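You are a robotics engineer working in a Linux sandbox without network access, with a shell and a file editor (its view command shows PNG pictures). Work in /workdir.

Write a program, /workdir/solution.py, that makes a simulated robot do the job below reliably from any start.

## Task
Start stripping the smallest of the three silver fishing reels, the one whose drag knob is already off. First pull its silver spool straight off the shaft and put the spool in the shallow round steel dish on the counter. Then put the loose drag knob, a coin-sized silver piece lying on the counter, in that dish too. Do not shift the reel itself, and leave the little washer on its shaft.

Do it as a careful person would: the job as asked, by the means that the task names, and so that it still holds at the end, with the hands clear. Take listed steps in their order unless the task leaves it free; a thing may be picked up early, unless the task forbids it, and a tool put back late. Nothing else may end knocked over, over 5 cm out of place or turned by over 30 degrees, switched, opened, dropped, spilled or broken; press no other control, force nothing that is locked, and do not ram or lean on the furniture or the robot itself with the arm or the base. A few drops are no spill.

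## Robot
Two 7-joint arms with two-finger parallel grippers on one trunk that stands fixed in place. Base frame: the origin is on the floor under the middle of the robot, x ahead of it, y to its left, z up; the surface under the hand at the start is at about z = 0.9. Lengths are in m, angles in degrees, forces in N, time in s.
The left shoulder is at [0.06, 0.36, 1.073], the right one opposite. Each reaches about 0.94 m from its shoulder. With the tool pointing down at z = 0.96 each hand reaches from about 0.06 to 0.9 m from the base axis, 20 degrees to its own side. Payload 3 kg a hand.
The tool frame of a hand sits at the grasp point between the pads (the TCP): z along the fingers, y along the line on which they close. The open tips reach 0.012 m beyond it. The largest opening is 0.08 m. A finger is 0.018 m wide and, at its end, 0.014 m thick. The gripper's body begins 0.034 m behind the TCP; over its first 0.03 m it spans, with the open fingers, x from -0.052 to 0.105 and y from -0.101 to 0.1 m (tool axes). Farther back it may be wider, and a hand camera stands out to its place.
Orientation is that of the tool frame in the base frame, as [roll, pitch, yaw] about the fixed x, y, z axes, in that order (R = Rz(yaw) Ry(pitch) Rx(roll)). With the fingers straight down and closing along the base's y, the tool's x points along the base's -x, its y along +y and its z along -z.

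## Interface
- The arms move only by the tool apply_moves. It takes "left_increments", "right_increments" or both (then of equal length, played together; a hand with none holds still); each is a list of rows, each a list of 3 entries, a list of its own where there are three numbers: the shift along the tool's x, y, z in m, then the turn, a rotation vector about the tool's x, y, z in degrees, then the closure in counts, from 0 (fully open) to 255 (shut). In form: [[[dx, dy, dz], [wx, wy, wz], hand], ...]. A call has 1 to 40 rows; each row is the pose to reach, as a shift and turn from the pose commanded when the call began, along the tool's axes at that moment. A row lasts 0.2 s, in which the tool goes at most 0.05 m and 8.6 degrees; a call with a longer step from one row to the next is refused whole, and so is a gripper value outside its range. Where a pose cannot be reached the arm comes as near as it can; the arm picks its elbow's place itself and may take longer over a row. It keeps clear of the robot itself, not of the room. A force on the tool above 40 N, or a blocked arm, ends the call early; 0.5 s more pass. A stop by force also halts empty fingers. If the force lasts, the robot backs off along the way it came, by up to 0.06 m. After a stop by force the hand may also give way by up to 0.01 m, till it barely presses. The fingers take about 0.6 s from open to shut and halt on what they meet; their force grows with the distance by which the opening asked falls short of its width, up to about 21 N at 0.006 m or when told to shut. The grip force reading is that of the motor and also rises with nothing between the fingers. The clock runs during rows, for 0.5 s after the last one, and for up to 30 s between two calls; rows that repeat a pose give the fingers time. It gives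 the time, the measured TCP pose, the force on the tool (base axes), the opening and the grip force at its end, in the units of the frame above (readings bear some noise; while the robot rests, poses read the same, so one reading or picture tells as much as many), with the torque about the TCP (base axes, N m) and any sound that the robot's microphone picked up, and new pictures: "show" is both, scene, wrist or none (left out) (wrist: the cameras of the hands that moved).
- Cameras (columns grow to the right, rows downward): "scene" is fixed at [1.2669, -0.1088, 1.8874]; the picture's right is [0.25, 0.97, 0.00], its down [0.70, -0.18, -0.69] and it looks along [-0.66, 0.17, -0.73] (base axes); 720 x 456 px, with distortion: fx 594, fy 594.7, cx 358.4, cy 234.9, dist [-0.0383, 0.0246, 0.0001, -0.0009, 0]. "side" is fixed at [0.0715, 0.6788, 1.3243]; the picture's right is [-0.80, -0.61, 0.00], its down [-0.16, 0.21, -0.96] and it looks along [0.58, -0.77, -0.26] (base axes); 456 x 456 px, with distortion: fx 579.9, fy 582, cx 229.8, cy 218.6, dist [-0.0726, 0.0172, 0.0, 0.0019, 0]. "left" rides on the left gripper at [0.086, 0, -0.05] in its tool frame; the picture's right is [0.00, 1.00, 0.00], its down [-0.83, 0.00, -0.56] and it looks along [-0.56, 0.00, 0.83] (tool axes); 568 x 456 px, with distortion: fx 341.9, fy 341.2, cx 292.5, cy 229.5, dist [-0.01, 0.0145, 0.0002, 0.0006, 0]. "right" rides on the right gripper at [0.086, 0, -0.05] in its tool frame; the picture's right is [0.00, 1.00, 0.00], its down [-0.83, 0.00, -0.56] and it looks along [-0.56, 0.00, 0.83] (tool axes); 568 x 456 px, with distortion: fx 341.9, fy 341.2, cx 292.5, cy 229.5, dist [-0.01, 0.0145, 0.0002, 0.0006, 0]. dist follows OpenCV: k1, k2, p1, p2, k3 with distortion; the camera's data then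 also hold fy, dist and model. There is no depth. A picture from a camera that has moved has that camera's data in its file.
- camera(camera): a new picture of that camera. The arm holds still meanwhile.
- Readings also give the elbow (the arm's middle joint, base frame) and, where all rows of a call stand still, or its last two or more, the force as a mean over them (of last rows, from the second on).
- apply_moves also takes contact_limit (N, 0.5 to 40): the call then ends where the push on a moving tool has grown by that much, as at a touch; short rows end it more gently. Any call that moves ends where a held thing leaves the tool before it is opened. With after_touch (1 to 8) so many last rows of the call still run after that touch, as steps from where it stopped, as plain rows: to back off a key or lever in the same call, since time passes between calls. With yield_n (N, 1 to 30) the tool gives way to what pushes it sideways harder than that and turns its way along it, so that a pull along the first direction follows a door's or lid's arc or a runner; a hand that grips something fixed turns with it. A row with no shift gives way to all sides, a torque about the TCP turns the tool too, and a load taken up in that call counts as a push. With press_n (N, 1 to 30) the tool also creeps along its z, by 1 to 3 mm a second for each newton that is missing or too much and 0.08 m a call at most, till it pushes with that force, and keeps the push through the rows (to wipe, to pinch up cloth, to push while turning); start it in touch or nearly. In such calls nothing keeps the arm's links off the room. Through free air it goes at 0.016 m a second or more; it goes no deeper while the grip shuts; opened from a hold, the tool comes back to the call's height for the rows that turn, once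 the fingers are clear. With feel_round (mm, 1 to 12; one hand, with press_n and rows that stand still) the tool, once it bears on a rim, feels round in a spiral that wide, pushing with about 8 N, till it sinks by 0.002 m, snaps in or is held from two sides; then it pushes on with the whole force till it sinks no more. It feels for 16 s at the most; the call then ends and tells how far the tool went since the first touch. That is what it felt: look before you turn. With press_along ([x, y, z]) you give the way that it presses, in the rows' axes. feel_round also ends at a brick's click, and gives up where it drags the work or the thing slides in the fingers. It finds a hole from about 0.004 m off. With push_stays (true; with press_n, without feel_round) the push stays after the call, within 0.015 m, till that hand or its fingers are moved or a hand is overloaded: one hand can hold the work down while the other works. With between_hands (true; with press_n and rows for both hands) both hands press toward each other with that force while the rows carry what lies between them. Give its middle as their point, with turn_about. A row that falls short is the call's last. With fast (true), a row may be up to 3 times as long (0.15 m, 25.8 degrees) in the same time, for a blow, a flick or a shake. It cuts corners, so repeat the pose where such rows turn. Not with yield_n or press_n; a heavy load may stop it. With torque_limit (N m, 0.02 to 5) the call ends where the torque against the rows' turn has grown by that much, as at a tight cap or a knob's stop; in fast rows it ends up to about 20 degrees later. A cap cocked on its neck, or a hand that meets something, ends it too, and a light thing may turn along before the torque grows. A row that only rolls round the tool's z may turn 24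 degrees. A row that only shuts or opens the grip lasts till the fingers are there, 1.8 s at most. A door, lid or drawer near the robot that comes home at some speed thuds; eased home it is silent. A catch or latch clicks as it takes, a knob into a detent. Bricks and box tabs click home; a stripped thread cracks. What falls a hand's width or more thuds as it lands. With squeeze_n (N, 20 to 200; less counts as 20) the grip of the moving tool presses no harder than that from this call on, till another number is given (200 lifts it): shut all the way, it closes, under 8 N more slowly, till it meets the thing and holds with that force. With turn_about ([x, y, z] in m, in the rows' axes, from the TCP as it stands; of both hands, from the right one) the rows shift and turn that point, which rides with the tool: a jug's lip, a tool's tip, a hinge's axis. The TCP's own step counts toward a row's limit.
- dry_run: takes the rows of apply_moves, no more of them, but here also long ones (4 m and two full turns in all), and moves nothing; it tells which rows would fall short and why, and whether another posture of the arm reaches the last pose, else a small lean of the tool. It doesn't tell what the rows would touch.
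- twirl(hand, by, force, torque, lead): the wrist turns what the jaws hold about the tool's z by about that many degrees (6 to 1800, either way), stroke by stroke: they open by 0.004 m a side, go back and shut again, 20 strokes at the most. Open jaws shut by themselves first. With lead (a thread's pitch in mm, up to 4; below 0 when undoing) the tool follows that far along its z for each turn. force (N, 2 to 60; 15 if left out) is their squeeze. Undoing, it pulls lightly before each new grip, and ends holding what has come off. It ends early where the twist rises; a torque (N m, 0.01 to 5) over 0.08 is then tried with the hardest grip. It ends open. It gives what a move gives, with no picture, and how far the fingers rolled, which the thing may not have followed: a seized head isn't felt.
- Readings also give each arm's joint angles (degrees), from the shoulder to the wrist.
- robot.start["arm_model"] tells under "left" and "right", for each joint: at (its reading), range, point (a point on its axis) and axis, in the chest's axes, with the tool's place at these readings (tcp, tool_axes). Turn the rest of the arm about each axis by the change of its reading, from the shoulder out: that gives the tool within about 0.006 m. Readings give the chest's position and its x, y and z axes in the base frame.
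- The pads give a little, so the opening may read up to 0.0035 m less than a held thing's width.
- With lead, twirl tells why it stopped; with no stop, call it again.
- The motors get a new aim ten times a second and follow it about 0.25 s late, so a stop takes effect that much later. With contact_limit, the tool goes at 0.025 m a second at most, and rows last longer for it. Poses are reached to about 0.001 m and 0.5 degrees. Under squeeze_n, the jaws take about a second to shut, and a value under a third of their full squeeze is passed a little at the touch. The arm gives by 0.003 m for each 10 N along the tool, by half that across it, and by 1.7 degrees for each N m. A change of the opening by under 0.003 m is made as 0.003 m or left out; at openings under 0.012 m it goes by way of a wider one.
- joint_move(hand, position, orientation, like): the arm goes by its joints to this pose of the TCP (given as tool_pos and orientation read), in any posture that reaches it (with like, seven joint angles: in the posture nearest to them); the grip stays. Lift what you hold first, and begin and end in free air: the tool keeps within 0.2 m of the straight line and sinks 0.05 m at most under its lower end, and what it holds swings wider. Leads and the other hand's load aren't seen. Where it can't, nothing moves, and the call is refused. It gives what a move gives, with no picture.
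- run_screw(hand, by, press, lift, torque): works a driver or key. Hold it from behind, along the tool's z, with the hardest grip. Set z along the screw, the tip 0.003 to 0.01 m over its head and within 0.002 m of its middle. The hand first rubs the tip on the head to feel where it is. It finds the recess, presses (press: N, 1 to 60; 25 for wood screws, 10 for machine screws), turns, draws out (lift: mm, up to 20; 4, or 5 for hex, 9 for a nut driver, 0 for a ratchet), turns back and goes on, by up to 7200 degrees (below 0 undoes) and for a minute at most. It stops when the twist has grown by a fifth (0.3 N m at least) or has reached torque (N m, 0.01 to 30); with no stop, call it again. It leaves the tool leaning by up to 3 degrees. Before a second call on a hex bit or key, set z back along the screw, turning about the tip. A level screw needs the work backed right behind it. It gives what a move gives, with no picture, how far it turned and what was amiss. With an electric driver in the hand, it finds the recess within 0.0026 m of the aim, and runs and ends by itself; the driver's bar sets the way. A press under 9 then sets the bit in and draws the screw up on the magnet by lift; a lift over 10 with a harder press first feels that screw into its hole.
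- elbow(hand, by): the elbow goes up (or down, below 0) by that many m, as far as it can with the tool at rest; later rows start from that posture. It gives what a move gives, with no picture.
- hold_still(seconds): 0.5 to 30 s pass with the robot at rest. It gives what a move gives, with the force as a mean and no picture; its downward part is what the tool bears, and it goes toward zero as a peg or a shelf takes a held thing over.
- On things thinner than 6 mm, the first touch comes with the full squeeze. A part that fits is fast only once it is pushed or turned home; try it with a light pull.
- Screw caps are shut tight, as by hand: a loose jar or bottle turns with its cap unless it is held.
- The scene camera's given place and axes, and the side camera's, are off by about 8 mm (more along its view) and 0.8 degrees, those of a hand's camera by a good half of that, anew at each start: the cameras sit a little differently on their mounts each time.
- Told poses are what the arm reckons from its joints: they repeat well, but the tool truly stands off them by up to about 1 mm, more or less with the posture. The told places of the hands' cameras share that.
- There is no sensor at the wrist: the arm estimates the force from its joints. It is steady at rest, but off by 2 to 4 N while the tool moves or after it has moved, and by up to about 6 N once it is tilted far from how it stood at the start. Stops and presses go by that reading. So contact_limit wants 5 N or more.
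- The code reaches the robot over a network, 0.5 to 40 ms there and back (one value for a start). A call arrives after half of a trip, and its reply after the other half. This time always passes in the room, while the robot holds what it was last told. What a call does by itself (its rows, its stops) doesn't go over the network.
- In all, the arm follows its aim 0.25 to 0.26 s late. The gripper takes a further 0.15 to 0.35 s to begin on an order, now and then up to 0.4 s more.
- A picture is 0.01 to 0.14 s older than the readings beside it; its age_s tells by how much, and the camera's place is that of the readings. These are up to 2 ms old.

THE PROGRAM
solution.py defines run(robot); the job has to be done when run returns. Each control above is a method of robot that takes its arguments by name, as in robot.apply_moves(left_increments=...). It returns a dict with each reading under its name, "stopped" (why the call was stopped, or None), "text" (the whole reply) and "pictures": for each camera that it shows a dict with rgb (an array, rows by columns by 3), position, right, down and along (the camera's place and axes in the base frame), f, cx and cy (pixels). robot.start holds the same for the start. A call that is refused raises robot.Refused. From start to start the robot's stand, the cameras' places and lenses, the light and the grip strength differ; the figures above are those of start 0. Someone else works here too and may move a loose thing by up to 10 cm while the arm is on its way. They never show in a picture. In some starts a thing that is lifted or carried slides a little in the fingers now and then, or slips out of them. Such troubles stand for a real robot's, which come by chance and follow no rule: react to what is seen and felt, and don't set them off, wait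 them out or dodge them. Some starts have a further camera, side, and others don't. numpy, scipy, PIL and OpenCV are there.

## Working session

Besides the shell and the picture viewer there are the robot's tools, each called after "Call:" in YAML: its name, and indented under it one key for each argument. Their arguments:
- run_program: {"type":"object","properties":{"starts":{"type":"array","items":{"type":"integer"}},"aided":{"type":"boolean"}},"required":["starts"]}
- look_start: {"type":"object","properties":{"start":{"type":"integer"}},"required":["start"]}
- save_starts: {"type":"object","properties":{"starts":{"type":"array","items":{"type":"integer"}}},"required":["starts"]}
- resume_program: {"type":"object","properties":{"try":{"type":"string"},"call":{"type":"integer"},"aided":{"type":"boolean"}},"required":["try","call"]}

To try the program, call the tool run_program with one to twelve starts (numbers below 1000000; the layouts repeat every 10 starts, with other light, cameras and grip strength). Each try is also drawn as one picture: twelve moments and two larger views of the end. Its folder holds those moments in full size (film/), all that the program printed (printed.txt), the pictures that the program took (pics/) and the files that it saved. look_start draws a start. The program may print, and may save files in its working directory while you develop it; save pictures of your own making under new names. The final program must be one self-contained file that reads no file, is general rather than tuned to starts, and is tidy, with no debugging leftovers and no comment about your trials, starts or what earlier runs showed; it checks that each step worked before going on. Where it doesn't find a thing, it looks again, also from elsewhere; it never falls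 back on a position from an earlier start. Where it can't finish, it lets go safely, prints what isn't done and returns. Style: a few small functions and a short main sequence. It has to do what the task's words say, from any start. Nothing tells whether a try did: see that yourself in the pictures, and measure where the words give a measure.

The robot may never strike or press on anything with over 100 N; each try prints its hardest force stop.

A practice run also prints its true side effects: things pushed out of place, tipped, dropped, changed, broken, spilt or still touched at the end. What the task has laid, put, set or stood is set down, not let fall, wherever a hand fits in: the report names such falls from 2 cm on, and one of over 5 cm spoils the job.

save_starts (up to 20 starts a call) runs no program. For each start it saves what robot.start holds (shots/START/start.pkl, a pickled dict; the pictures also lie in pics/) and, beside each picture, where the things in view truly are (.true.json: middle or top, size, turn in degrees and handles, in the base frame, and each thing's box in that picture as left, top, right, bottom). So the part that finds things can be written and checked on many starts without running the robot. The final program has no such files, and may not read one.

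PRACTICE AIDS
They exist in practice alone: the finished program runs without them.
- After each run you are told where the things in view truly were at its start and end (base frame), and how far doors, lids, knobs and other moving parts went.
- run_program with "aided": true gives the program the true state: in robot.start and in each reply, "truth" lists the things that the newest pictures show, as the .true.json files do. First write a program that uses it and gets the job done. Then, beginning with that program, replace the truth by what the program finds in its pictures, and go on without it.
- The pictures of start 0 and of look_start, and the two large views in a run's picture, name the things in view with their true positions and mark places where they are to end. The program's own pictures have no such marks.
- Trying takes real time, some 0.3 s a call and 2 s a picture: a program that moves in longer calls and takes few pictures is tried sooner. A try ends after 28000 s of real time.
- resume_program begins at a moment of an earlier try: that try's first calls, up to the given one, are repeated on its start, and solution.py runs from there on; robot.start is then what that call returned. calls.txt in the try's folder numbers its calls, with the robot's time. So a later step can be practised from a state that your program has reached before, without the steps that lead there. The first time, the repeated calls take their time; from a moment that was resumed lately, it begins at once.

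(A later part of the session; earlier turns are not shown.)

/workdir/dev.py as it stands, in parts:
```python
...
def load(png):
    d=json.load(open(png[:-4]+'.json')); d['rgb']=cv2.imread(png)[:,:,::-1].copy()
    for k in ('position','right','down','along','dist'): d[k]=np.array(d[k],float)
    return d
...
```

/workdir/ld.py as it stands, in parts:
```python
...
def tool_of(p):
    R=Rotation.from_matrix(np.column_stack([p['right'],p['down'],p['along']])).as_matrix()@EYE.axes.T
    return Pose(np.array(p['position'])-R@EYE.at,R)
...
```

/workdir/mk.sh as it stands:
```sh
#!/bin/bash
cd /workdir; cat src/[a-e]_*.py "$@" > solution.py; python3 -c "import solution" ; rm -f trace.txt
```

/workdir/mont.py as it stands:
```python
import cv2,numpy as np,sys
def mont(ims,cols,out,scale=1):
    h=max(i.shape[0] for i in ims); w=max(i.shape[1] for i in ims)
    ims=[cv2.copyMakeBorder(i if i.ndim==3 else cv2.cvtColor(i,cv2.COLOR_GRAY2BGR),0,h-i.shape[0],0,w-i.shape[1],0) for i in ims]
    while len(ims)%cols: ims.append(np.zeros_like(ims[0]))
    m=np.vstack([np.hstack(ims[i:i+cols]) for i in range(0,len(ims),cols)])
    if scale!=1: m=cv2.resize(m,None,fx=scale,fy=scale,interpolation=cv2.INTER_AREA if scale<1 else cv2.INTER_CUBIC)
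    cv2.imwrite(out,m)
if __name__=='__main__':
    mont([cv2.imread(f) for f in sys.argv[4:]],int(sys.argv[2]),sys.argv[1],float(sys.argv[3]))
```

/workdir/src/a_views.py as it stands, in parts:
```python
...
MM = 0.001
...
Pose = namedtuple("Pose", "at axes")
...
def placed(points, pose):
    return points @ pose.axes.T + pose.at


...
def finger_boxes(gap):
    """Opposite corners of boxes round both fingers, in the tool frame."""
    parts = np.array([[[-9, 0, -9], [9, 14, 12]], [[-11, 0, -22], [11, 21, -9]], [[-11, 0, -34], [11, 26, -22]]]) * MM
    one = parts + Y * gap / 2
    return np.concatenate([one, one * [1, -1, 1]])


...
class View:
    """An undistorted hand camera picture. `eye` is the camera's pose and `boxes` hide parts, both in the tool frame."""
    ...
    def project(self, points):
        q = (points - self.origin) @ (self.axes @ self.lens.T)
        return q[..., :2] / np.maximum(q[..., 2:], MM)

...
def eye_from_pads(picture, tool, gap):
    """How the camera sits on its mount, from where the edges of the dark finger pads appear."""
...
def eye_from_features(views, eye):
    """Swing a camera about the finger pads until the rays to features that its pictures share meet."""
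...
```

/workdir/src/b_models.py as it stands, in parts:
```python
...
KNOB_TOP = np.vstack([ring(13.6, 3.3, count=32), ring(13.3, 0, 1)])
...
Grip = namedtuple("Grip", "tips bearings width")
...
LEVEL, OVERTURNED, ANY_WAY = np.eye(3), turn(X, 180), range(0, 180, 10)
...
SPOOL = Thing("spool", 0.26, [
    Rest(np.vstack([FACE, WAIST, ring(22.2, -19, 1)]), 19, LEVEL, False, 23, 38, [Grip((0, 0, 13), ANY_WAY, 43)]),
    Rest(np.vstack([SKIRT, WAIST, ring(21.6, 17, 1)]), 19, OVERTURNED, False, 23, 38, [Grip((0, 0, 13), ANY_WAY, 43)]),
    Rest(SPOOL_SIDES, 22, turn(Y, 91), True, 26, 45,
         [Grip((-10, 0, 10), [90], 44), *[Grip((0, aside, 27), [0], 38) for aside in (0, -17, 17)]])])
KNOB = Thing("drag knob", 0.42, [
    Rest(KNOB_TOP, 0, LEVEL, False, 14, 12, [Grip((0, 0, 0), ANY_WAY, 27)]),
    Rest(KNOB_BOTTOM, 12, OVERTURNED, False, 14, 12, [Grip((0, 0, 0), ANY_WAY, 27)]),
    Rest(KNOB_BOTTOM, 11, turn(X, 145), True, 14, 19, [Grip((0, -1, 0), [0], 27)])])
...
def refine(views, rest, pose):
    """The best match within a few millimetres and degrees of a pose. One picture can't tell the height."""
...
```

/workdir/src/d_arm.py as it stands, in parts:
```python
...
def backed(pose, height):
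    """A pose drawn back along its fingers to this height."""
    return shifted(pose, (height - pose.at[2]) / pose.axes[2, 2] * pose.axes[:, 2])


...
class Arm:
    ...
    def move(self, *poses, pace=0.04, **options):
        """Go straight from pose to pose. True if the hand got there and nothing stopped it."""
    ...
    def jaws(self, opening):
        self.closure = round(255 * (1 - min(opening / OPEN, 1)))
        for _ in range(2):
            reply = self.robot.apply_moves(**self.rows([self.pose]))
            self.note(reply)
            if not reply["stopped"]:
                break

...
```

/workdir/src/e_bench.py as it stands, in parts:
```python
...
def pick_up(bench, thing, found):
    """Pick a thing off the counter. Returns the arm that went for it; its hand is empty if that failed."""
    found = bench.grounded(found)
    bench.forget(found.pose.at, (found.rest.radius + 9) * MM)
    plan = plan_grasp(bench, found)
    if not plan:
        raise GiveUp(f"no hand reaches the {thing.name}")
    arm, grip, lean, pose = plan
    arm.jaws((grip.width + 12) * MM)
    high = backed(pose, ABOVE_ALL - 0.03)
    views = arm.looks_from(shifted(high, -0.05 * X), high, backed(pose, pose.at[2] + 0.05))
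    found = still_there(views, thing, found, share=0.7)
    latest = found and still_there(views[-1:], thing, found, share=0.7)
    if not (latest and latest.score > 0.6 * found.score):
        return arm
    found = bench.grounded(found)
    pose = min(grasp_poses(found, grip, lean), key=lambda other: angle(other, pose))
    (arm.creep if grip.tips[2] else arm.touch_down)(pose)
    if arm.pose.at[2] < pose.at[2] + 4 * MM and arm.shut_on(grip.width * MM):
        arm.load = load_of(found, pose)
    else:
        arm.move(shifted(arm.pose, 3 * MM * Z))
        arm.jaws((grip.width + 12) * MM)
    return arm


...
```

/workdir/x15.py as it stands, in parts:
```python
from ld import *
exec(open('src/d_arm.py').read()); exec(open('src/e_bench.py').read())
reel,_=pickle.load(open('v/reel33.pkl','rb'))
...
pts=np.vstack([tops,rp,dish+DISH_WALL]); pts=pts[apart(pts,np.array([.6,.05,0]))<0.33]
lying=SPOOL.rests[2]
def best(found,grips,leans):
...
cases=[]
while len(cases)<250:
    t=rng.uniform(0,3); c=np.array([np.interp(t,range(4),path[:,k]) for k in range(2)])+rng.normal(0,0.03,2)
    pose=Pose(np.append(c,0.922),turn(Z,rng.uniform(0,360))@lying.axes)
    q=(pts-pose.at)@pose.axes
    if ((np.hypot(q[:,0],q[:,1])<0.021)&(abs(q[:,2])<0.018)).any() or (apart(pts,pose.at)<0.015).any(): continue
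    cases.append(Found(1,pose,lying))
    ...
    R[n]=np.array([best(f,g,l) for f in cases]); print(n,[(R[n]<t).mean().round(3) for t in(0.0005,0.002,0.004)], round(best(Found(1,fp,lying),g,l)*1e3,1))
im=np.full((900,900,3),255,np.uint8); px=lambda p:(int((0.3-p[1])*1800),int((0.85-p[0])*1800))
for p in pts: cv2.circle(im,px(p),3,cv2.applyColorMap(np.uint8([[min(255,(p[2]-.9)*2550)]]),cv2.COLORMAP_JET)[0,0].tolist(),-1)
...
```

```bash
cd /workdir; python3 - <<'E'
p='src/e_bench.py'; s=open(p).read()
s=s.replace("latest.score > 0.6 * found.score","latest.score > 0.55 * found.score")
s=s.replace("""        arm.jaws((grip.width + 12) * MM)
    return arm
""","""        arm.jaws((grip.width + 12) * MM)
    arm.move(backed(arm.pose, arm.pose.at[2] + 0.025), pace=0.02)
    return arm
""")
open(p,'w').write(s)
s=open('x15.py').read()
s=s.replace("lying=SPOOL.rests[2]","lying=SPOOL.rests[0]").replace("np.append(c,0.922)","np.append(c,0.919)").replace("len(cases)<250","len(cases)<120").replace("rng.uniform(0,3)","rng.uniform(0,2)").replace("0.015).any(): continue","0.012).any(): continue")
i=s.index("sets={"); j=s.index("R={}")
s=s[:i]+"fp=Pose(np.array([.628,.090,.919]),LEVEL)\nsets={'base':(base,L0),'h22':(base+[Grip((0,0,22),ANY_WAY,43)],L0),'h27':(base+[Grip((0,0,27),ANY_WAY,43)],L0)}\n"+s[j:s.index("im=np.full")]
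open('x19.py','w').write(s)
E
time python3 x19.py
```

```text
base [np.float64(0.025), np.float64(0.042), np.float64(0.067)] 0.0
h22 [np.float64(0.025), np.float64(0.042), np.float64(0.05)] 0.0
h27 [np.float64(0.025), np.float64(0.042), np.float64(0.05)] 0.0
real	0m34.186s
user	0m34.343s
sys	0m0.040s
```

```bash
cd /workdir; ./mk.sh; wc -l solution.py; grep -n "open(\|pickle\|truth\|print(" solution.py; awk 'length>120' solution.py | wc -l; python3 -m pyflakes solution.py 2>&1 | head -3; md5sum solution.py
```

```text
997 solution.py
995:        print(f"Not done: {trouble}. Not seen in the dish: {' and '.join(missing)}.")
0
python3.13: No module named pyflakes
93b4f0c3923a748712b4db866f4bf30a  solution.py
```

Call:
run_program:
  starts: [1100,2201,3302,4403,5504,6605]

```text
start 1100: the program ran to its end; ended at 528 s after 395 calls; force stops 0; side effects: none; picture: runs/040_start1100/film.png
truly, at the start (base frame, m): small silver reel middle [0.644, 0.064, 0.938], turned -103.0 degrees; small silver reel spool middle [0.672, 0.081, 0.962], turned -103.0 degrees; parts dish middle [0.423, -0.1, 0.911], turned -90.0 degrees; small silver reel drag knob middle [0.707, -0.015, 0.906], turned -90.0 degrees; large silver reel bail middle [0.698, -0.34, 0.996], turned to -0.0 degrees (shut 0.0, open 118.0); large silver reel drag knob middle [0.727, -0.316, 1.005], turned -115.0 degrees; large silver reel spool middle [0.725, -0.335, 0.982], turned -115.0 degrees; medium silver reel drag knob middle [0.723, -0.181, 0.99], turned -129.0 degrees; medium silver reel bail middle [0.738, -0.208, 0.979], turned to -0.0 degrees (shut 0.0, open 118.0); medium silver reel spool middle [0.716, -0.196, 0.97], turned -129.0 degrees; large silver reel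 rotor middle [0.723, -0.352, 0.962], turned to 0.0 degrees (shut 0.0, open 360.0); medium silver reel rotor middle [0.711, -0.209, 0.953], turned to -0.0 degrees (shut 0.0, open 360.0); crumpled tissue middle [0.615, -0.272, 0.912], its own corners [[0.636, -0.201, 0.911], [0.681, -0.221, 0.914], [0.589, -0.338, 0.9], [0.569, -0.344, 0.91]], 20% lying open; medium silver reel anti-reverse switch middle [0.722, -0.235, 0.939], turned to -22.0 degrees (shut -22.0, open 22.0); medium silver reel middle [0.68, -0.199, 0.943], turned -129.0 degrees; large silver reel middle [0.688, -0.349, 0.951], turned -115.0 degrees
truly, at the end (base frame, m): small silver reel middle [0.642, 0.063, 0.938], turned -106.0 degrees; small silver reel spool middle [0.443, -0.109, 0.923], turned 25.0 degrees; parts dish middle [0.425, -0.097, 0.911], turned -90.0 degrees; small silver reel drag knob middle [0.403, -0.085, 0.91], turned -19.0 degrees; bronze reel drag knob middle [0.626, 0.378, 1.002], turned -92.0 degrees; bronze reel spool middle [0.63, 0.36, 0.98], turned -92.0 degrees; bronze reel bail middle [0.648, 0.347, 1.001], turned to -0.0 degrees (shut 0.0, open 118.0); bronze reel rotor middle [0.634, 0.344, 0.96], turned to 4.8 degrees (shut 0.0, open 360.0); large silver reel bail middle [0.698, -0.34, 0.996], turned to -0.0 degrees (shut 0.0, open 118.0); bronze reel middle [0.597, 0.333, 0.949], turned -92.0 degrees; bronze reel anti-reverse switch middle [0.662, 0.329, 0.944], turned to -22.0 degrees (shut -22.0, open 22.0); bronze reel grip middle [0.639, 0.422, 0.917], turned to 8.7 degrees (shut 0.0, open 360.0); large silver reel drag knob middle [0.727, -0.316, 1.005], turned -115.0 degrees; crumpled tissue middle [0.615, -0.272, 0.912], its own corners [[0.636, -0.201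, 0.911], [0.681, -0.221, 0.914], [0.589, -0.338, 0.9], [0.569, -0.344, 0.91]], 20% lying open; large silver reel spool middle [0.725, -0.335, 0.982], turned -115.0 degrees; large silver reel rotor middle [0.723, -0.352, 0.962], turned to 0.0 degrees (shut 0.0, open 360.0)
truly, parts that move: large silver reel bail turns from 0 (shut) to 118 (open) degrees: -0 at the start, -0 to -0 on the way, -0 at the end; medium silver reel bail turns from 0 (shut) to 118 (open) degrees: -0 at the start, -0 to -0 on the way, -0 at the end; large silver reel rotor turns from 0 (shut) to 360 (open) degrees: 0 at the start, 0 to 0 on the way, 0 at the end; medium silver reel rotor turns from 0 (shut) to 360 (open) degrees: -0 at the start, -0 to -0 on the way, -0 at the end; medium silver reel anti-reverse switch turns from -22 (shut) to 22 (open) degrees: -22 at the start, -22 to -22 on the way, -22 at the end; bronze reel bail turns from 0 (shut) to 118 (open) degrees: -0 at the start, -0 to 0.5 on the way, -0 at the end; bronze reel rotor turns from 0 (shut) to 360 (open) degrees: -0 at the start, -0 to 4.8 on the way, 4.8 at the end; bronze reel anti-reverse switch turns from -22 (shut) to 22 (open) degrees: -22 at the start, -22 to -22 on the way, -22 at the end

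start 2201: the program ran to its end; ended at 323 s after 242 calls; force stops 0; side effects: none; picture: runs/040_start2201/film.png
truly, at the start (base frame, m): small silver reel middle [0.694, 0.114, 0.938], turned -103.0 degrees; small silver reel spool middle [0.722, 0.13, 0.962], turned -103.0 degrees; parts dish middle [0.473, -0.05, 0.911], turned -90.0 degrees; small silver reel drag knob middle [0.757, 0.035, 0.906], turned -90.0 degrees; bronze reel bail middle [0.701, 0.398, 1.0], turned to -0.0 degrees (shut 0.0, open 118.0); bronze reel drag knob middle [0.678, 0.427, 1.002], turned -93.0 degrees; bronze reel spool middle [0.682, 0.409, 0.98], turned -93.0 degrees; bronze reel rotor middle [0.686, 0.394, 0.96], turned to -0.0 degrees (shut 0.0, open 360.0); bronze reel middle [0.648, 0.382, 0.949], turned -93.0 degrees; large silver reel bail middle [0.748, -0.29, 0.996], turned to -0.0 degrees (shut 0.0, open 118.0); small silver reel bail middle [0.741, 0.142, 0.959], turned to -0.0 degrees (shut 0.0, open 118.0); small silver reel rotor middle [0.723, 0.118, 0.946], turned to -0.0 degrees (shut 0.0, open 360.0); crumpled tissue middle [0.665, -0.223, 0.912], its own corners [[0.686, -0.152, 0.911], [0.731, -0.171, 0.914], [0.639, -0.289, 0.9], [0.619, -0.294, 0.91]], 20% lying open; large silver reel drag knob middle [0.777, -0.266, 1.005], turned -115.0 degrees; large silver reel spool middle [0.775, -0.285, 0.982], turned -115.0 degrees; medium silver reel drag knob middle [0.773, -0.131, 0.99], turned -129.0 degrees
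truly, at the end (base frame, m): small silver reel middle [0.693, 0.113, 0.938], turned -105.0 degrees; small silver reel spool middle [0.457, -0.059, 0.923], turned -149.0 degrees; parts dish middle [0.473, -0.048, 0.911], turned -90.0 degrees; small silver reel drag knob middle [0.494, -0.036, 0.91], turned -165.0 degrees; bronze reel drag knob middle [0.678, 0.427, 1.002], turned -93.0 degrees; bronze reel spool middle [0.682, 0.409, 0.98], turned -93.0 degrees; bronze reel bail middle [0.701, 0.398, 1.0], turned to -0.0 degrees (shut 0.0, open 118.0); bronze reel rotor middle [0.686, 0.394, 0.96], turned to -0.0 degrees (shut 0.0, open 360.0); bronze reel middle [0.648, 0.382, 0.949], turned -93.0 degrees; bronze reel crank middle [0.688, 0.416, 0.917], turned to -0.0 degrees (shut 0.0, open 360.0); large silver reel bail middle [0.748, -0.29, 0.996], turned to -0.0 degrees (shut 0.0, open 118.0); bronze reel grip middle [0.691, 0.471, 0.917], turned to 0.0 degrees (shut 0.0, open 360.0); crumpled tissue middle [0.665, -0.223, 0.912], its own corners [[0.686, -0.152, 0.911], [0.731, -0.171, 0.914], [0.639, -0.289, 0.9], [0.619, -0.294, 0.91]], 20% lying open; large silver reel drag knob middle [0.777, -0.266, 1.005], turned -115.0 degrees; pen middle [0.71, -0.41, 0.904], turned -145.0 degrees; large silver reel spool middle [0.775, -0.285, 0.982], turned -115.0 degrees
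truly, parts that move: bronze reel bail turns from 0 (shut) to 118 (open) degrees: -0 at the start, -0 to -0 on the way, -0 at the end; bronze reel rotor turns from 0 (shut) to 360 (open) degrees: -0 at the start, -0 to -0 on the way, -0 at the end; large silver reel bail turns from 0 (shut) to 118 (open) degrees: -0 at the start, -0 to -0 on the way, -0 at the end; small silver reel bail turns from 0 (shut) to 118 (open) degrees: -0 at the start, -0 to -0 on the way, -0 at the end; small silver reel rotor turns from 0 (shut) to 360 (open) degrees: -0 at the start, -3.4 to 0.1 on the way, -3.3 at the end; bronze reel crank turns from 0 (shut) to 360 (open) degrees: -0 at the start, -0 to -0 on the way, -0 at the end; bronze reel grip turns from 0 (shut) to 360 (open) degrees: 0 at the start, 0 to 0 on the way, 0 at the end; small silver reel grip turns from 0 (shut) to 360 (open) degrees: 0 at the start, -14.8 to 3.2 on the way, -13.3 at the end

start 3302: the program ran to its end; ended at 332 s after 243 calls; force stops 0; side effects: none; picture: runs/040_start3302/film.png
truly, at the start (base frame, m): small silver reel middle [0.694, 0.064, 0.938], turned -103.0 degrees; small silver reel spool middle [0.722, 0.08, 0.962], turned -103.0 degrees; parts dish middle [0.473, -0.1, 0.911], turned -90.0 degrees; small silver reel drag knob middle [0.757, -0.015, 0.906], turned -90.0 degrees; bronze reel bail middle [0.701, 0.348, 1.0], turned to -0.0 degrees (shut 0.0, open 118.0); bronze reel drag knob middle [0.678, 0.377, 1.002], turned -93.0 degrees; bronze reel spool middle [0.682, 0.359, 0.98], turned -93.0 degrees; bronze reel rotor middle [0.686, 0.344, 0.96], turned to -0.0 degrees (shut 0.0, open 360.0); bronze reel anti-reverse switch middle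 [0.714, 0.327, 0.944], turned to -22.0 degrees (shut -22.0, open 22.0); bronze reel middle [0.648, 0.332, 0.949], turned -93.0 degrees; medium silver reel drag knob middle [0.773, -0.181, 0.99], turned -129.0 degrees; bronze reel crank middle [0.688, 0.366, 0.917], turned to -0.0 degrees (shut 0.0, open 360.0); large silver reel drag knob middle [0.777, -0.316, 1.005], turned -115.0 degrees; large silver reel bail middle [0.748, -0.34, 0.996], turned to -0.0 degrees (shut 0.0, open 118.0); medium silver reel spool middle [0.766, -0.196, 0.97], turned -129.0 degrees; medium silver reel bail middle [0.788, -0.208, 0.979], turned to -0.0 degrees (shut 0.0, open 118.0)
truly, at the end (base frame, m): small silver reel middle [0.692, 0.062, 0.938], turned -106.0 degrees; small silver reel spool middle [0.456, -0.112, 0.923], turned -154.0 degrees; parts dish middle [0.474, -0.1, 0.911], turned -90.0 degrees; small silver reel drag knob middle [0.503, -0.099, 0.91], turned -6.0 degrees; bronze reel drag knob middle [0.678, 0.377, 1.002], turned -93.0 degrees; bronze reel spool middle [0.682, 0.359, 0.98], turned -93.0 degrees; bronze reel bail middle [0.701, 0.348, 1.0], turned to -0.0 degrees (shut 0.0, open 118.0); bronze reel rotor middle [0.686, 0.344, 0.96], turned to -0.0 degrees (shut 0.0, open 360.0); bronze reel middle [0.648, 0.332, 0.949], turned -93.0 degrees; large silver reel bail middle [0.748, -0.34, 0.996], turned to -0.0 degrees (shut 0.0, open 118.0); bronze reel crank middle [0.688, 0.366, 0.917], turned to -0.0 degrees (shut 0.0, open 360.0); bronze reel anti-reverse switch middle [0.714, 0.327, 0.944], turned to -22.0 degrees (shut -22.0, open 22.0); bronze reel grip middle [0.691, 0.421, 0.917], turned to 0.0 degrees (shut 0.0, open 360.0); crumpled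 tissue middle [0.665, -0.273, 0.912], its own corners [[0.686, -0.202, 0.911], [0.731, -0.221, 0.914], [0.639, -0.339, 0.9], [0.619, -0.344, 0.91]], 20% lying open; banner middle [0.549, 0.67, 0.983], its own corners [[0.455, 0.846, 0.982], [0.396, 0.554, 0.979], [0.634, 0.5, 0.981], [0.693, 0.793, 0.984]], 100% lying open; large silver reel drag knob middle [0.777, -0.316, 1.005], turned -115.0 degrees
truly, parts that move: bronze reel bail turns from 0 (shut) to 118 (open) degrees: -0 at the start, -0 to -0 on the way, -0 at the end; bronze reel rotor turns from 0 (shut) to 360 (open) degrees: -0 at the start, -0 to -0 on the way, -0 at the end; bronze reel anti-reverse switch turns from -22 (shut) to 22 (open) degrees: -22 at the start, -22 to -22 on the way, -22 at the end; bronze reel crank turns from 0 (shut) to 360 (open) degrees: -0 at the start, -0 to -0 on the way, -0 at the end; large silver reel bail turns from 0 (shut) to 118 (open) degrees: -0 at the start, -0 to -0 on the way, -0 at the end; medium silver reel bail turns from 0 (shut) to 118 (open) degrees: -0 at the start, -0 to -0 on the way, -0 at the end; medium silver reel rotor turns from 0 (shut) to 360 (open) degrees: -0 at the start, -0 to -0 on the way, -0 at the end; medium silver reel anti-reverse switch turns from -22 (shut) to 22 (open) degrees: -22 at the start, -22 to -22 on the way, -22 at the end

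start 4403: the program ran to its end; ended at 327 s after 240 calls; force stops 0; side effects: none; picture: runs/040_start4403/film.png
truly, at the start (base frame, m): small silver reel middle [0.644, 0.064, 0.938], turned -103.0 degrees; small silver reel spool middle [0.672, 0.08, 0.962], turned -103.0 degrees; parts dish middle [0.423, -0.1, 0.911], turned -90.0 degrees; small silver reel drag knob middle [0.707, -0.015, 0.906], turned -90.0 degrees; bronze reel bail middle [0.651, 0.348, 1.0], turned to -0.0 degrees (shut 0.0, open 118.0); bronze reel drag knob middle [0.628, 0.377, 1.002], turned -93.0 degrees; bronze reel spool middle [0.632, 0.359, 0.98], turned -93.0 degrees; bronze reel rotor middle [0.636, 0.344, 0.96], turned to -0.0 degrees (shut 0.0, open 360.0); large silver reel bail middle [0.698, -0.34, 0.996], turned to -0.0 degrees (shut 0.0, open 118.0); bronze reel middle [0.598, 0.332, 0.949], turned -93.0 degrees; large silver reel drag knob middle [0.727, -0.316, 1.005], turned -115.0 degrees; bronze reel anti-reverse switch middle [0.664, 0.327, 0.944], turned to -22.0 degrees (shut -22.0, open 22.0); large silver reel spool middle [0.725, -0.335, 0.982], turned -115.0 degrees; bronze reel crank middle [0.638, 0.366, 0.917], turned to -0.0 degrees (shut 0.0, open 360.0); medium silver reel drag knob middle [0.723, -0.181, 0.99], turned -129.0 degrees; large silver reel rotor middle [0.723, -0.352, 0.962], turned to 0.0 degrees (shut 0.0, open 360.0)
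truly, at the end (base frame, m): small silver reel middle [0.643, 0.062, 0.938], turned -107.0 degrees; small silver reel spool middle [0.407, -0.109, 0.923], turned -155.0 degrees; parts dish middle [0.424, -0.099, 0.911], turned -90.0 degrees; small silver reel drag knob middle [0.446, -0.088, 0.91], turned -169.0 degrees; bronze reel drag knob middle [0.628, 0.377, 1.002], turned -93.0 degrees; bronze reel spool middle [0.632, 0.359, 0.98], turned -93.0 degrees; bronze reel bail middle [0.651, 0.348, 1.0], turned to -0.0 degrees (shut 0.0, open 118.0); bronze reel rotor middle [0.636, 0.344, 0.96], turned to -0.0 degrees (shut 0.0, open 360.0); large silver reel bail middle [0.698, -0.34, 0.996], turned to -0.0 degrees (shut 0.0, open 118.0); bronze reel middle [0.598, 0.332, 0.949], turned -93.0 degrees; bronze reel anti-reverse switch middle [0.664, 0.327, 0.944], turned to -22.0 degrees (shut -22.0, open 22.0); bronze reel crank middle [0.638, 0.366, 0.917], turned to -0.0 degrees (shut 0.0, open 360.0); bronze reel grip middle [0.641, 0.421, 0.917], turned to 0.0 degrees (shut 0.0, open 360.0); large silver reel drag knob middle [0.727, -0.316, 1.005], turned -115.0 degrees; crumpled tissue middle [0.615, -0.273, 0.912], its own corners [[0.636, -0.202, 0.911], [0.681, -0.221, 0.914], [0.589, -0.338, 0.9], [0.569, -0.344, 0.91]], 20% lying open; large silver reel spool middle [0.725, -0.335, 0.982], turned -115.0 degrees
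truly, parts that move: bronze reel bail turns from 0 (shut) to 118 (open) degrees: -0 at the start, -0 to -0 on the way, -0 at the end; bronze reel rotor turns from 0 (shut) to 360 (open) degrees: -0 at the start, -0 to -0 on the way, -0 at the end; large silver reel bail turns from 0 (shut) to 118 (open) degrees: -0 at the start, -0 to -0 on the way, -0 at the end; bronze reel anti-reverse switch turns from -22 (shut) to 22 (open) degrees: -22 at the start, -22 to -22 on the way, -22 at the end; bronze reel crank turns from 0 (shut) to 360 (open) degrees: -0 at the start, -0 to -0 on the way, -0 at the end; large silver reel rotor turns from 0 (shut) to 360 (open) degrees: 0 at the start, 0 to 0 on the way, 0 at the end; bronze reel grip turns from 0 (shut) to 360 (open) degrees: 0 at the start, 0 to 0 on the way, 0 at the end; small silver reel bail turns from 0 (shut) to 118 (open) degrees: -0 at the start, -0 to -0 on the way, -0 at the end

start 5504: the program ran to its end; ended at 329 s after 241 calls; force stops 0; side effects: none; picture: runs/040_start5504/film.png
truly, at the start (base frame, m): small silver reel middle [0.694, 0.114, 0.938], turned -103.0 degrees; small silver reel spool middle [0.722, 0.13, 0.962], turned -103.0 degrees; parts dish middle [0.473, -0.05, 0.911], turned -90.0 degrees; small silver reel drag knob middle [0.757, 0.035, 0.906], turned -90.0 degrees; bronze reel drag knob middle [0.678, 0.427, 1.002], turned -93.0 degrees; bronze reel bail middle [0.701, 0.398, 1.0], turned to -0.0 degrees (shut 0.0, open 118.0); bronze reel spool middle [0.682, 0.409, 0.98], turned -93.0 degrees; bronze reel rotor middle [0.686, 0.394, 0.96], turned to -0.0 degrees (shut 0.0, open 360.0); bronze reel middle [0.648, 0.382, 0.949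], turned -93.0 degrees; bronze reel anti-reverse switch middle [0.714, 0.377, 0.944], turned to -22.0 degrees (shut -22.0, open 22.0); bronze reel crank middle [0.688, 0.416, 0.917], turned to -0.0 degrees (shut 0.0, open 360.0); small silver reel bail middle [0.741, 0.142, 0.959], turned to -0.0 degrees (shut 0.0, open 118.0); bronze reel grip middle [0.691, 0.471, 0.917], turned to 0.0 degrees (shut 0.0, open 360.0); medium silver reel drag knob middle [0.773, -0.131, 0.99], turned -129.0 degrees; small silver reel rotor middle [0.723, 0.118, 0.946], turned to -0.0 degrees (shut 0.0, open 360.0); medium silver reel spool middle [0.766, -0.146, 0.97], turned -129.0 degrees
truly, at the end (base frame, m): small silver reel middle [0.693, 0.113, 0.938], turned -104.0 degrees; small silver reel spool middle [0.455, -0.06, 0.923], turned -147.0 degrees; parts dish middle [0.473, -0.05, 0.911], turned -92.0 degrees; small silver reel drag knob middle [0.5, -0.065, 0.91], turned 0.0 degrees; bronze reel drag knob middle [0.678, 0.427, 1.002], turned -93.0 degrees; bronze reel spool middle [0.682, 0.409, 0.98], turned -93.0 degrees; bronze reel bail middle [0.701, 0.398, 1.0], turned to -0.0 degrees (shut 0.0, open 118.0); bronze reel rotor middle [0.686, 0.394, 0.96], turned to -0.0 degrees (shut 0.0, open 360.0); bronze reel middle [0.648, 0.382, 0.949], turned -93.0 degrees; bronze reel anti-reverse switch middle [0.714, 0.377, 0.944], turned to -22.0 degrees (shut -22.0, open 22.0); bronze reel crank middle [0.688, 0.416, 0.917], turned to -0.0 degrees (shut 0.0, open 360.0); large silver reel bail middle [0.748, -0.29, 0.996], turned to -0.0 degrees (shut 0.0, open 118.0); bronze reel grip middle [0.691, 0.471, 0.917], turned to 0.0 degrees (shut 0.0, open 360.0); crumpled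 tissue middle [0.665, -0.223, 0.912], its own corners [[0.686, -0.152, 0.911], [0.731, -0.171, 0.914], [0.639, -0.289, 0.9], [0.619, -0.294, 0.91]], 20% lying open; pen middle [0.71, -0.41, 0.904], turned -145.0 degrees; large silver reel drag knob middle [0.777, -0.266, 1.005], turned -115.0 degrees
truly, parts that move: bronze reel bail turns from 0 (shut) to 118 (open) degrees: -0 at the start, -0 to -0 on the way, -0 at the end; bronze reel rotor turns from 0 (shut) to 360 (open) degrees: -0 at the start, -0 to -0 on the way, -0 at the end; bronze reel anti-reverse switch turns from -22 (shut) to 22 (open) degrees: -22 at the start, -22 to -22 on the way, -22 at the end; bronze reel crank turns from 0 (shut) to 360 (open) degrees: -0 at the start, -0 to -0 on the way, -0 at the end; small silver reel bail turns from 0 (shut) to 118 (open) degrees: -0 at the start, -0 to -0 on the way, -0 at the end; bronze reel grip turns from 0 (shut) to 360 (open) degrees: 0 at the start, 0 to 0 on the way, 0 at the end; small silver reel rotor turns from 0 (shut) to 360 (open) degrees: -0 at the start, -3.5 to -0 on the way, -3.4 at the end; large silver reel bail turns from 0 (shut) to 118 (open) degrees: -0 at the start, -0 to -0 on the way, -0 at the end

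start 6605: the program ran to its end; ended at 333 s after 247 calls; force stops 0; side effects: none; picture: runs/040_start6605/film.png
truly, at the start (base frame, m): small silver reel middle [0.694, 0.064, 0.938], turned -103.0 degrees; small silver reel spool middle [0.722, 0.08, 0.962], turned -103.0 degrees; parts dish middle [0.473, -0.1, 0.911], turned -90.0 degrees; small silver reel drag knob middle [0.757, -0.015, 0.906], turned -90.0 degrees; bronze reel drag knob middle [0.678, 0.377, 1.002], turned -93.0 degrees; bronze reel bail middle [0.701, 0.348, 1.0], turned to -0.0 degrees (shut 0.0, open 118.0); bronze reel spool middle [0.682, 0.359, 0.98], turned -93.0 degrees; bronze reel rotor middle [0.686, 0.344, 0.96], turned to -0.0 degrees (shut 0.0, open 360.0); bronze reel middle [0.648, 0.332, 0.949], turned -93.0 degrees; medium silver reel drag knob middle [0.773, -0.181, 0.99], turned -129.0 degrees; bronze reel anti-reverse switch middle [0.714, 0.327, 0.944], turned to -22.0 degrees (shut -22.0, open 22.0); medium silver reel spool middle [0.766, -0.196, 0.97], turned -129.0 degrees; crumpled tissue middle [0.665, -0.273, 0.912], its own corners [[0.686, -0.202, 0.911], [0.731, -0.221, 0.914], [0.639, -0.339, 0.9], [0.619, -0.344, 0.91]], 20% lying open; large silver reel bail middle [0.748, -0.34, 0.996], turned to -0.0 degrees (shut 0.0, open 118.0); medium silver reel rotor middle [0.761, -0.209, 0.953], turned to -0.0 degrees (shut 0.0, open 360.0); small silver reel bail middle [0.741, 0.092, 0.959], turned to -0.0 degrees (shut 0.0, open 118.0)
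truly, at the end (base frame, m): small silver reel middle [0.694, 0.061, 0.938], turned -105.0 degrees; small silver reel spool middle [0.456, -0.112, 0.923], turned -147.0 degrees; parts dish middle [0.473, -0.1, 0.911], turned -90.0 degrees; small silver reel drag knob middle [0.504, -0.1, 0.91], turned -8.0 degrees; bronze reel drag knob middle [0.678, 0.377, 1.002], turned -93.0 degrees; bronze reel spool middle [0.682, 0.359, 0.98], turned -93.0 degrees; bronze reel bail middle [0.701, 0.348, 1.0], turned to -0.0 degrees (shut 0.0, open 118.0); bronze reel rotor middle [0.686, 0.344, 0.96], turned to -0.0 degrees (shut 0.0, open 360.0); bronze reel middle [0.648, 0.332, 0.949], turned -93.0 degrees; large silver reel bail middle [0.748, -0.34, 0.996], turned to -0.0 degrees (shut 0.0, open 118.0); bronze reel crank middle [0.688, 0.366, 0.917], turned to -0.0 degrees (shut 0.0, open 360.0); bronze reel anti-reverse switch middle [0.714, 0.327, 0.944], turned to -22.0 degrees (shut -22.0, open 22.0); bronze reel grip middle [0.691, 0.421, 0.917], turned to 0.0 degrees (shut 0.0, open 360.0); crumpled tissue middle [0.665, -0.273, 0.912], its own corners [[0.686, -0.202, 0.911], [0.731, -0.221, 0.914], [0.639, -0.339, 0.9], [0.619, -0.344, 0.91]], 20% lying open; banner middle [0.549, 0.67, 0.983], its own corners [[0.455, 0.846, 0.982], [0.396, 0.554, 0.979], [0.634, 0.5, 0.981], [0.693, 0.793, 0.984]], 100% lying open; large silver reel drag knob middle [0.777, -0.316, 1.005], turned -115.0 degrees
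truly, parts that move: bronze reel bail turns from 0 (shut) to 118 (open) degrees: -0 at the start, -0 to -0 on the way, -0 at the end; bronze reel rotor turns from 0 (shut) to 360 (open) degrees: -0 at the start, -0 to -0 on the way, -0 at the end; bronze reel anti-reverse switch turns from -22 (shut) to 22 (open) degrees: -22 at the start, -22 to -22 on the way, -22 at the end; large silver reel bail turns from 0 (shut) to 118 (open) degrees: -0 at the start, -0 to -0 on the way, -0 at the end; medium silver reel rotor turns from 0 (shut) to 360 (open) degrees: -0 at the start, -0 to -0 on the way, -0 at the end; small silver reel bail turns from 0 (shut) to 118 (open) degrees: -0 at the start, -0 to -0 on the way, -0 at the end; medium silver reel bail turns from 0 (shut) to 118 (open) degrees: -0 at the start, -0 to -0 on the way, -0 at the end; bronze reel crank turns from 0 (shut) to 360 (open) degrees: -0 at the start, -0 to -0 on the way, -0 at the end
```

View /workdir/runs/040_start1100/film.png

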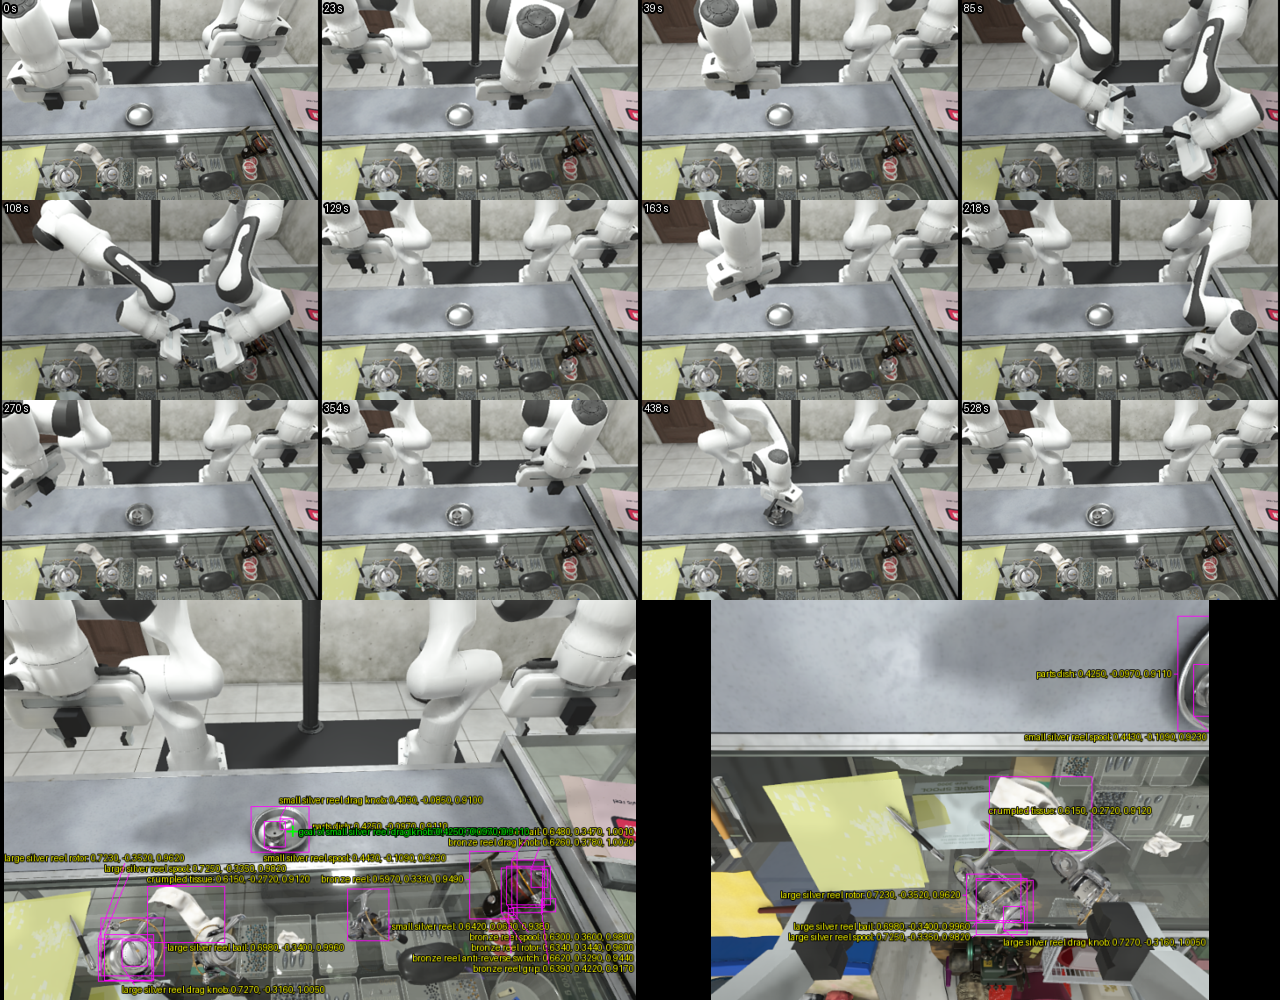

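```bash
cd /workdir; cat runs/040_*/printed.txt; ls runs/040_start1100/pics | sed 's/\.png//' | grep -v json | tr '\n' ' '; echo; head -c 700 runs/040_start1100/pics/$(ls runs/040_start1100/pics | grep json | head -1)
```

```text
000_left 000_right 000_scene 000_side 011_left 014_left 016_left 018_left 021_left 023_left 025_left 027_left 030_left 032_left 038_right 040_right 043_right 045_right 047_right 050_right 052_right 054_right 056_right 059_right 072_left 074_left 076_left 081_right 084_left 089_left 091_left 105_left 107_left 125_left 127_left 130_left 132_left 134_left 136_left 138_left 141_left 143_left 145_left 151_right 153_right 155_right 157_right 159_right 162_right 164_right 166_right 168_right 170_right 193_left 195_left 197_left 205_left 208_left 210_left 224_left 226_left 228_left 230_left 233_left 235_left 237_left 239_left 241_left 243_left 249_right 251_right 253_right 255_right 257_right 259_right 261_right 263_right 265_right 268_right 278_right 280_right 282_right 299_left 301_left 303_left 305_left 307_left 310_left 312_left 314_left 316_left 318_left 323_right 325_right 327_right 329_right 332_right 334_right 336_right 338_right 340_right 342_right 352_right 354_right 356_right 363_right 365_right 368_right 381_left 383_left 385_left 387_left 390_left 392_left 394_left 396_left 398_left 400_left 405_right 407_right 409_right 411_right 413_right 415_right 418_right 420_right 422_right 424_right 
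{"position": [0.435, 0.2119, 1.3081], "right": [0.002, 1.0, -0.0009], "down": [0.8272, -0.0012, 0.5618], "along": [0.5618, -0.0019, -0.8272], "f": 341.9, "cx": 292.5, "cy": 229.5, "fy": 341.2, "dist": [-0.01, 0.0145, 0.0002, 0.0006, 0], "model": "radial", "age_s": 0.027}
```

```bash
cd /workdir; python3 - <<'E'
import cv2
from mont import mont
ims=[]
for n in '091_left 105_left 107_left 193_left 195_left 197_left 205_left 280_right 282_right 354_right 356_right 368_right'.split():
    im=cv2.imread(f'runs/040_start1100/pics/{n}.png'); cv2.putText(im,n,(2,20),0,0.7,(0,255,0),2); ims.append(im)
mont(ims,4,'v/a.png',0.7)
E
sed -n '88,125p' runs/040_start1100/calls.txt | tr '\n' ';'; echo; sed -n '172,215p' runs/040_start1100/calls.txt | tr '\n' ';'
```

```text
88 111.4 s apply_moves;89 112.3 s apply_moves;90 112.3 s camera;91 113.5 s apply_moves;92 113.5 s camera;93 116.2 s apply_moves;94 117.7 s apply_moves;95 119.0 s apply_moves;96 121.7 s joint_move;97 122.6 s apply_moves;98 123.7 s apply_moves;99 126.2 s joint_move;100 127.2 s apply_moves;101 128.3 s apply_moves;102 129.2 s apply_moves;103 130.1 s joint_move;104 131.0 s apply_moves;105 132.5 s apply_moves;106 134.2 s apply_moves;107 134.2 s camera;108 135.7 s apply_moves;109 135.7 s camera;110 137.6 s apply_moves;111 137.6 s camera;112 139.3 s apply_moves;113 139.3 s camera;114 141.2 s apply_moves;115 141.2 s camera;116 142.7 s apply_moves;117 142.8 s camera;118 144.2 s apply_moves;119 144.2 s camera;120 146.0 s apply_moves;121 146.0 s camera;122 147.5 s apply_moves;123 147.5 s camera;124 149.4 s apply_moves;125 149.4 s camera;
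172 214.4 s apply_moves;173 214.4 s camera;174 217.8 s apply_moves;175 219.5 s apply_moves;176 220.6 s apply_moves;177 220.6 s dry_run;178 226.7 s apply_moves;179 228.8 s apply_moves;180 228.8 s camera;181 229.9 s apply_moves;182 230.0 s camera;183 231.1 s apply_moves;184 231.1 s camera;185 232.3 s apply_moves;186 234.3 s apply_moves;187 235.5 s apply_moves;188 237.2 s apply_moves;189 241.4 s joint_move;190 242.3 s apply_moves;191 243.4 s apply_moves;192 244.3 s apply_moves;193 245.2 s joint_move;194 246.1 s apply_moves;195 246.8 s apply_moves;196 249.3 s apply_moves;197 249.3 s camera;198 250.7 s apply_moves;199 250.7 s camera;200 252.4 s apply_moves;201 252.4 s camera;202 254.0 s apply_moves;203 254.0 s camera;204 255.9 s apply_moves;205 255.9 s camera;206 257.6 s apply_moves;207 257.6 s camera;208 258.9 s apply_moves;209 258.9 s camera;210 260.7 s apply_moves;211 260.7 s camera;212 262.4 s apply_moves;213 262.4 s camera;214 264.3 s apply_moves;215 264.3 s camera;
```

View /workdir/v/a.png

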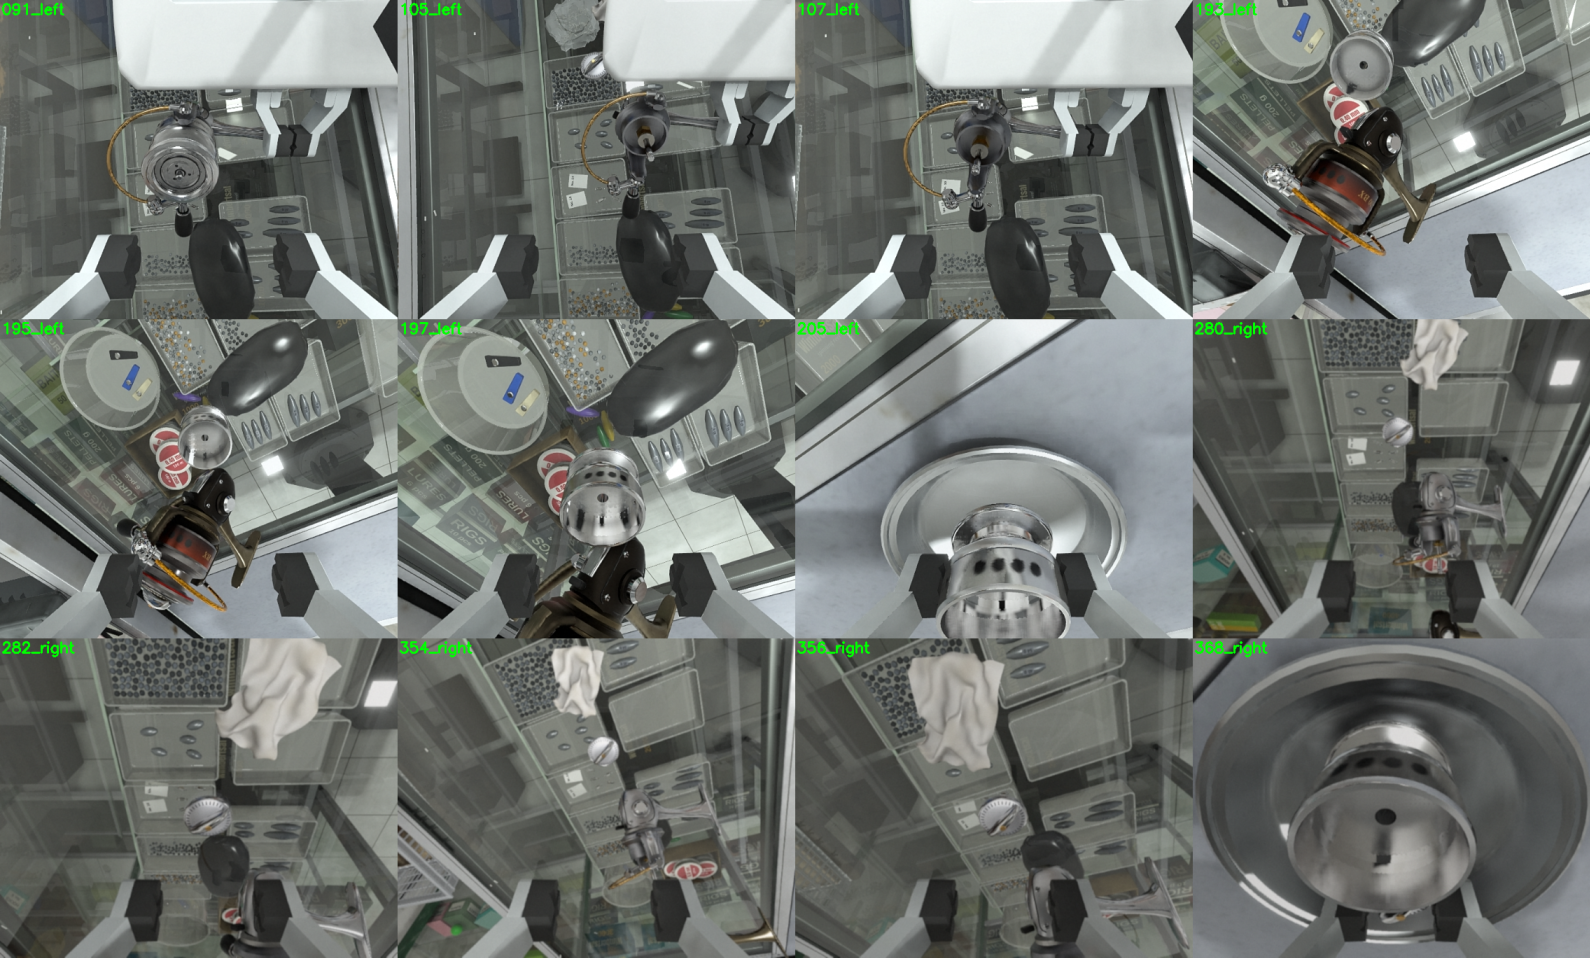

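```bash
cd /workdir; cat > x20.py <<'E'
from ld import *
def pic(f):
    d=json.load(open(f[:-4]+'.json')); d['rgb']=cv2.imread(f)[...,::-1].copy(); return d
r='runs/040_start1100/pics/'; F=sorted(glob.glob(r+'*_right.png'))
p0=pic(F[0]); eye=eye_from_pads(p0,tool_of(p0),0.08)
def V(f,g): p=pic(f); return View(p,tool_of(p),eye,finger_boxes(g))
eye=eye_from_features([V(f,0.08) for f in F[1:11]],eye)
for ns in ((278,280,282),(352,354,356)):
    vs=[V(r+f'{n}_right.png',0.039) for n in ns]
    f=refine(vs,KNOB.rests[0],Pose(np.array([.707,-.015,.9]),LEVEL)); print(round(f.score,2),f.pose.at*1e3)
    for v in vs: g=refine([v],KNOB.rests[0],f.pose); print('  ',round(g.score,2),g.pose.at*1e3, v.tool.at)
ims=[]
for n in (280,282,354,356):
    v=V(r+f'{n}_right.png',0.039); c=v.project(f.pose.at); M=np.array([[4,0,200-4*c[0]],[0,4,200-4*c[1]]]); im=cv2.cvtColor(cv2.warpAffine(v.grey,M,(400,400),flags=cv2.INTER_CUBIC),cv2.COLOR_GRAY2BGR)
    for p in v.project(placed(KNOB_TOP[:,0],f.pose))@M[:,:2].T+M[:,2]: cv2.circle(im,tuple(p.round().astype(int)),1,(0,0,255),-1)
    ims.append(im)
mont(ims,4,'v/a.png',1)
E
python3 x20.py; grep -n "" runs/040_start1100/calls.txt | sed -n '243,258p' | tr '\n' ';'
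```

```text
0.54 [705.87 -16.66 899.75]
   0.65 [705.72 -16.58 899.75] [ 0.66 -0.02  1.06]
   0.48 [705.33 -17.02 899.75] [ 0.71 -0.02  1.06]
   0.54 [706.33 -16.52 899.75] [ 0.71 -0.02  0.96]
0.06 [706.52 -10.37 896.91]
   0.11 [705.92 -10.13 896.91] [ 0.63 -0.02  1.06]
   0.12 [707.73 -10.21 896.91] [ 0.68 -0.02  1.06]
   0.15 [705.85 -15.39 896.91] [ 0.68 -0.02  0.96]
243:243 319.5 s apply_moves;244:244 320.4 s apply_moves;245:245 322.7 s joint_move;246:246 323.6 s apply_moves;247:247 323.6 s camera;248:248 324.7 s apply_moves;249:249 324.7 s camera;250:250 326.1 s apply_moves;251:251 326.1 s camera;252:252 329.1 s apply_moves;253:253 331.3 s apply_moves;254:254 332.4 s apply_moves;255:255 333.6 s apply_moves;256:256 333.7 s dry_run;257:257 335.3 s apply_moves;258:258 336.2 s apply_moves;
```

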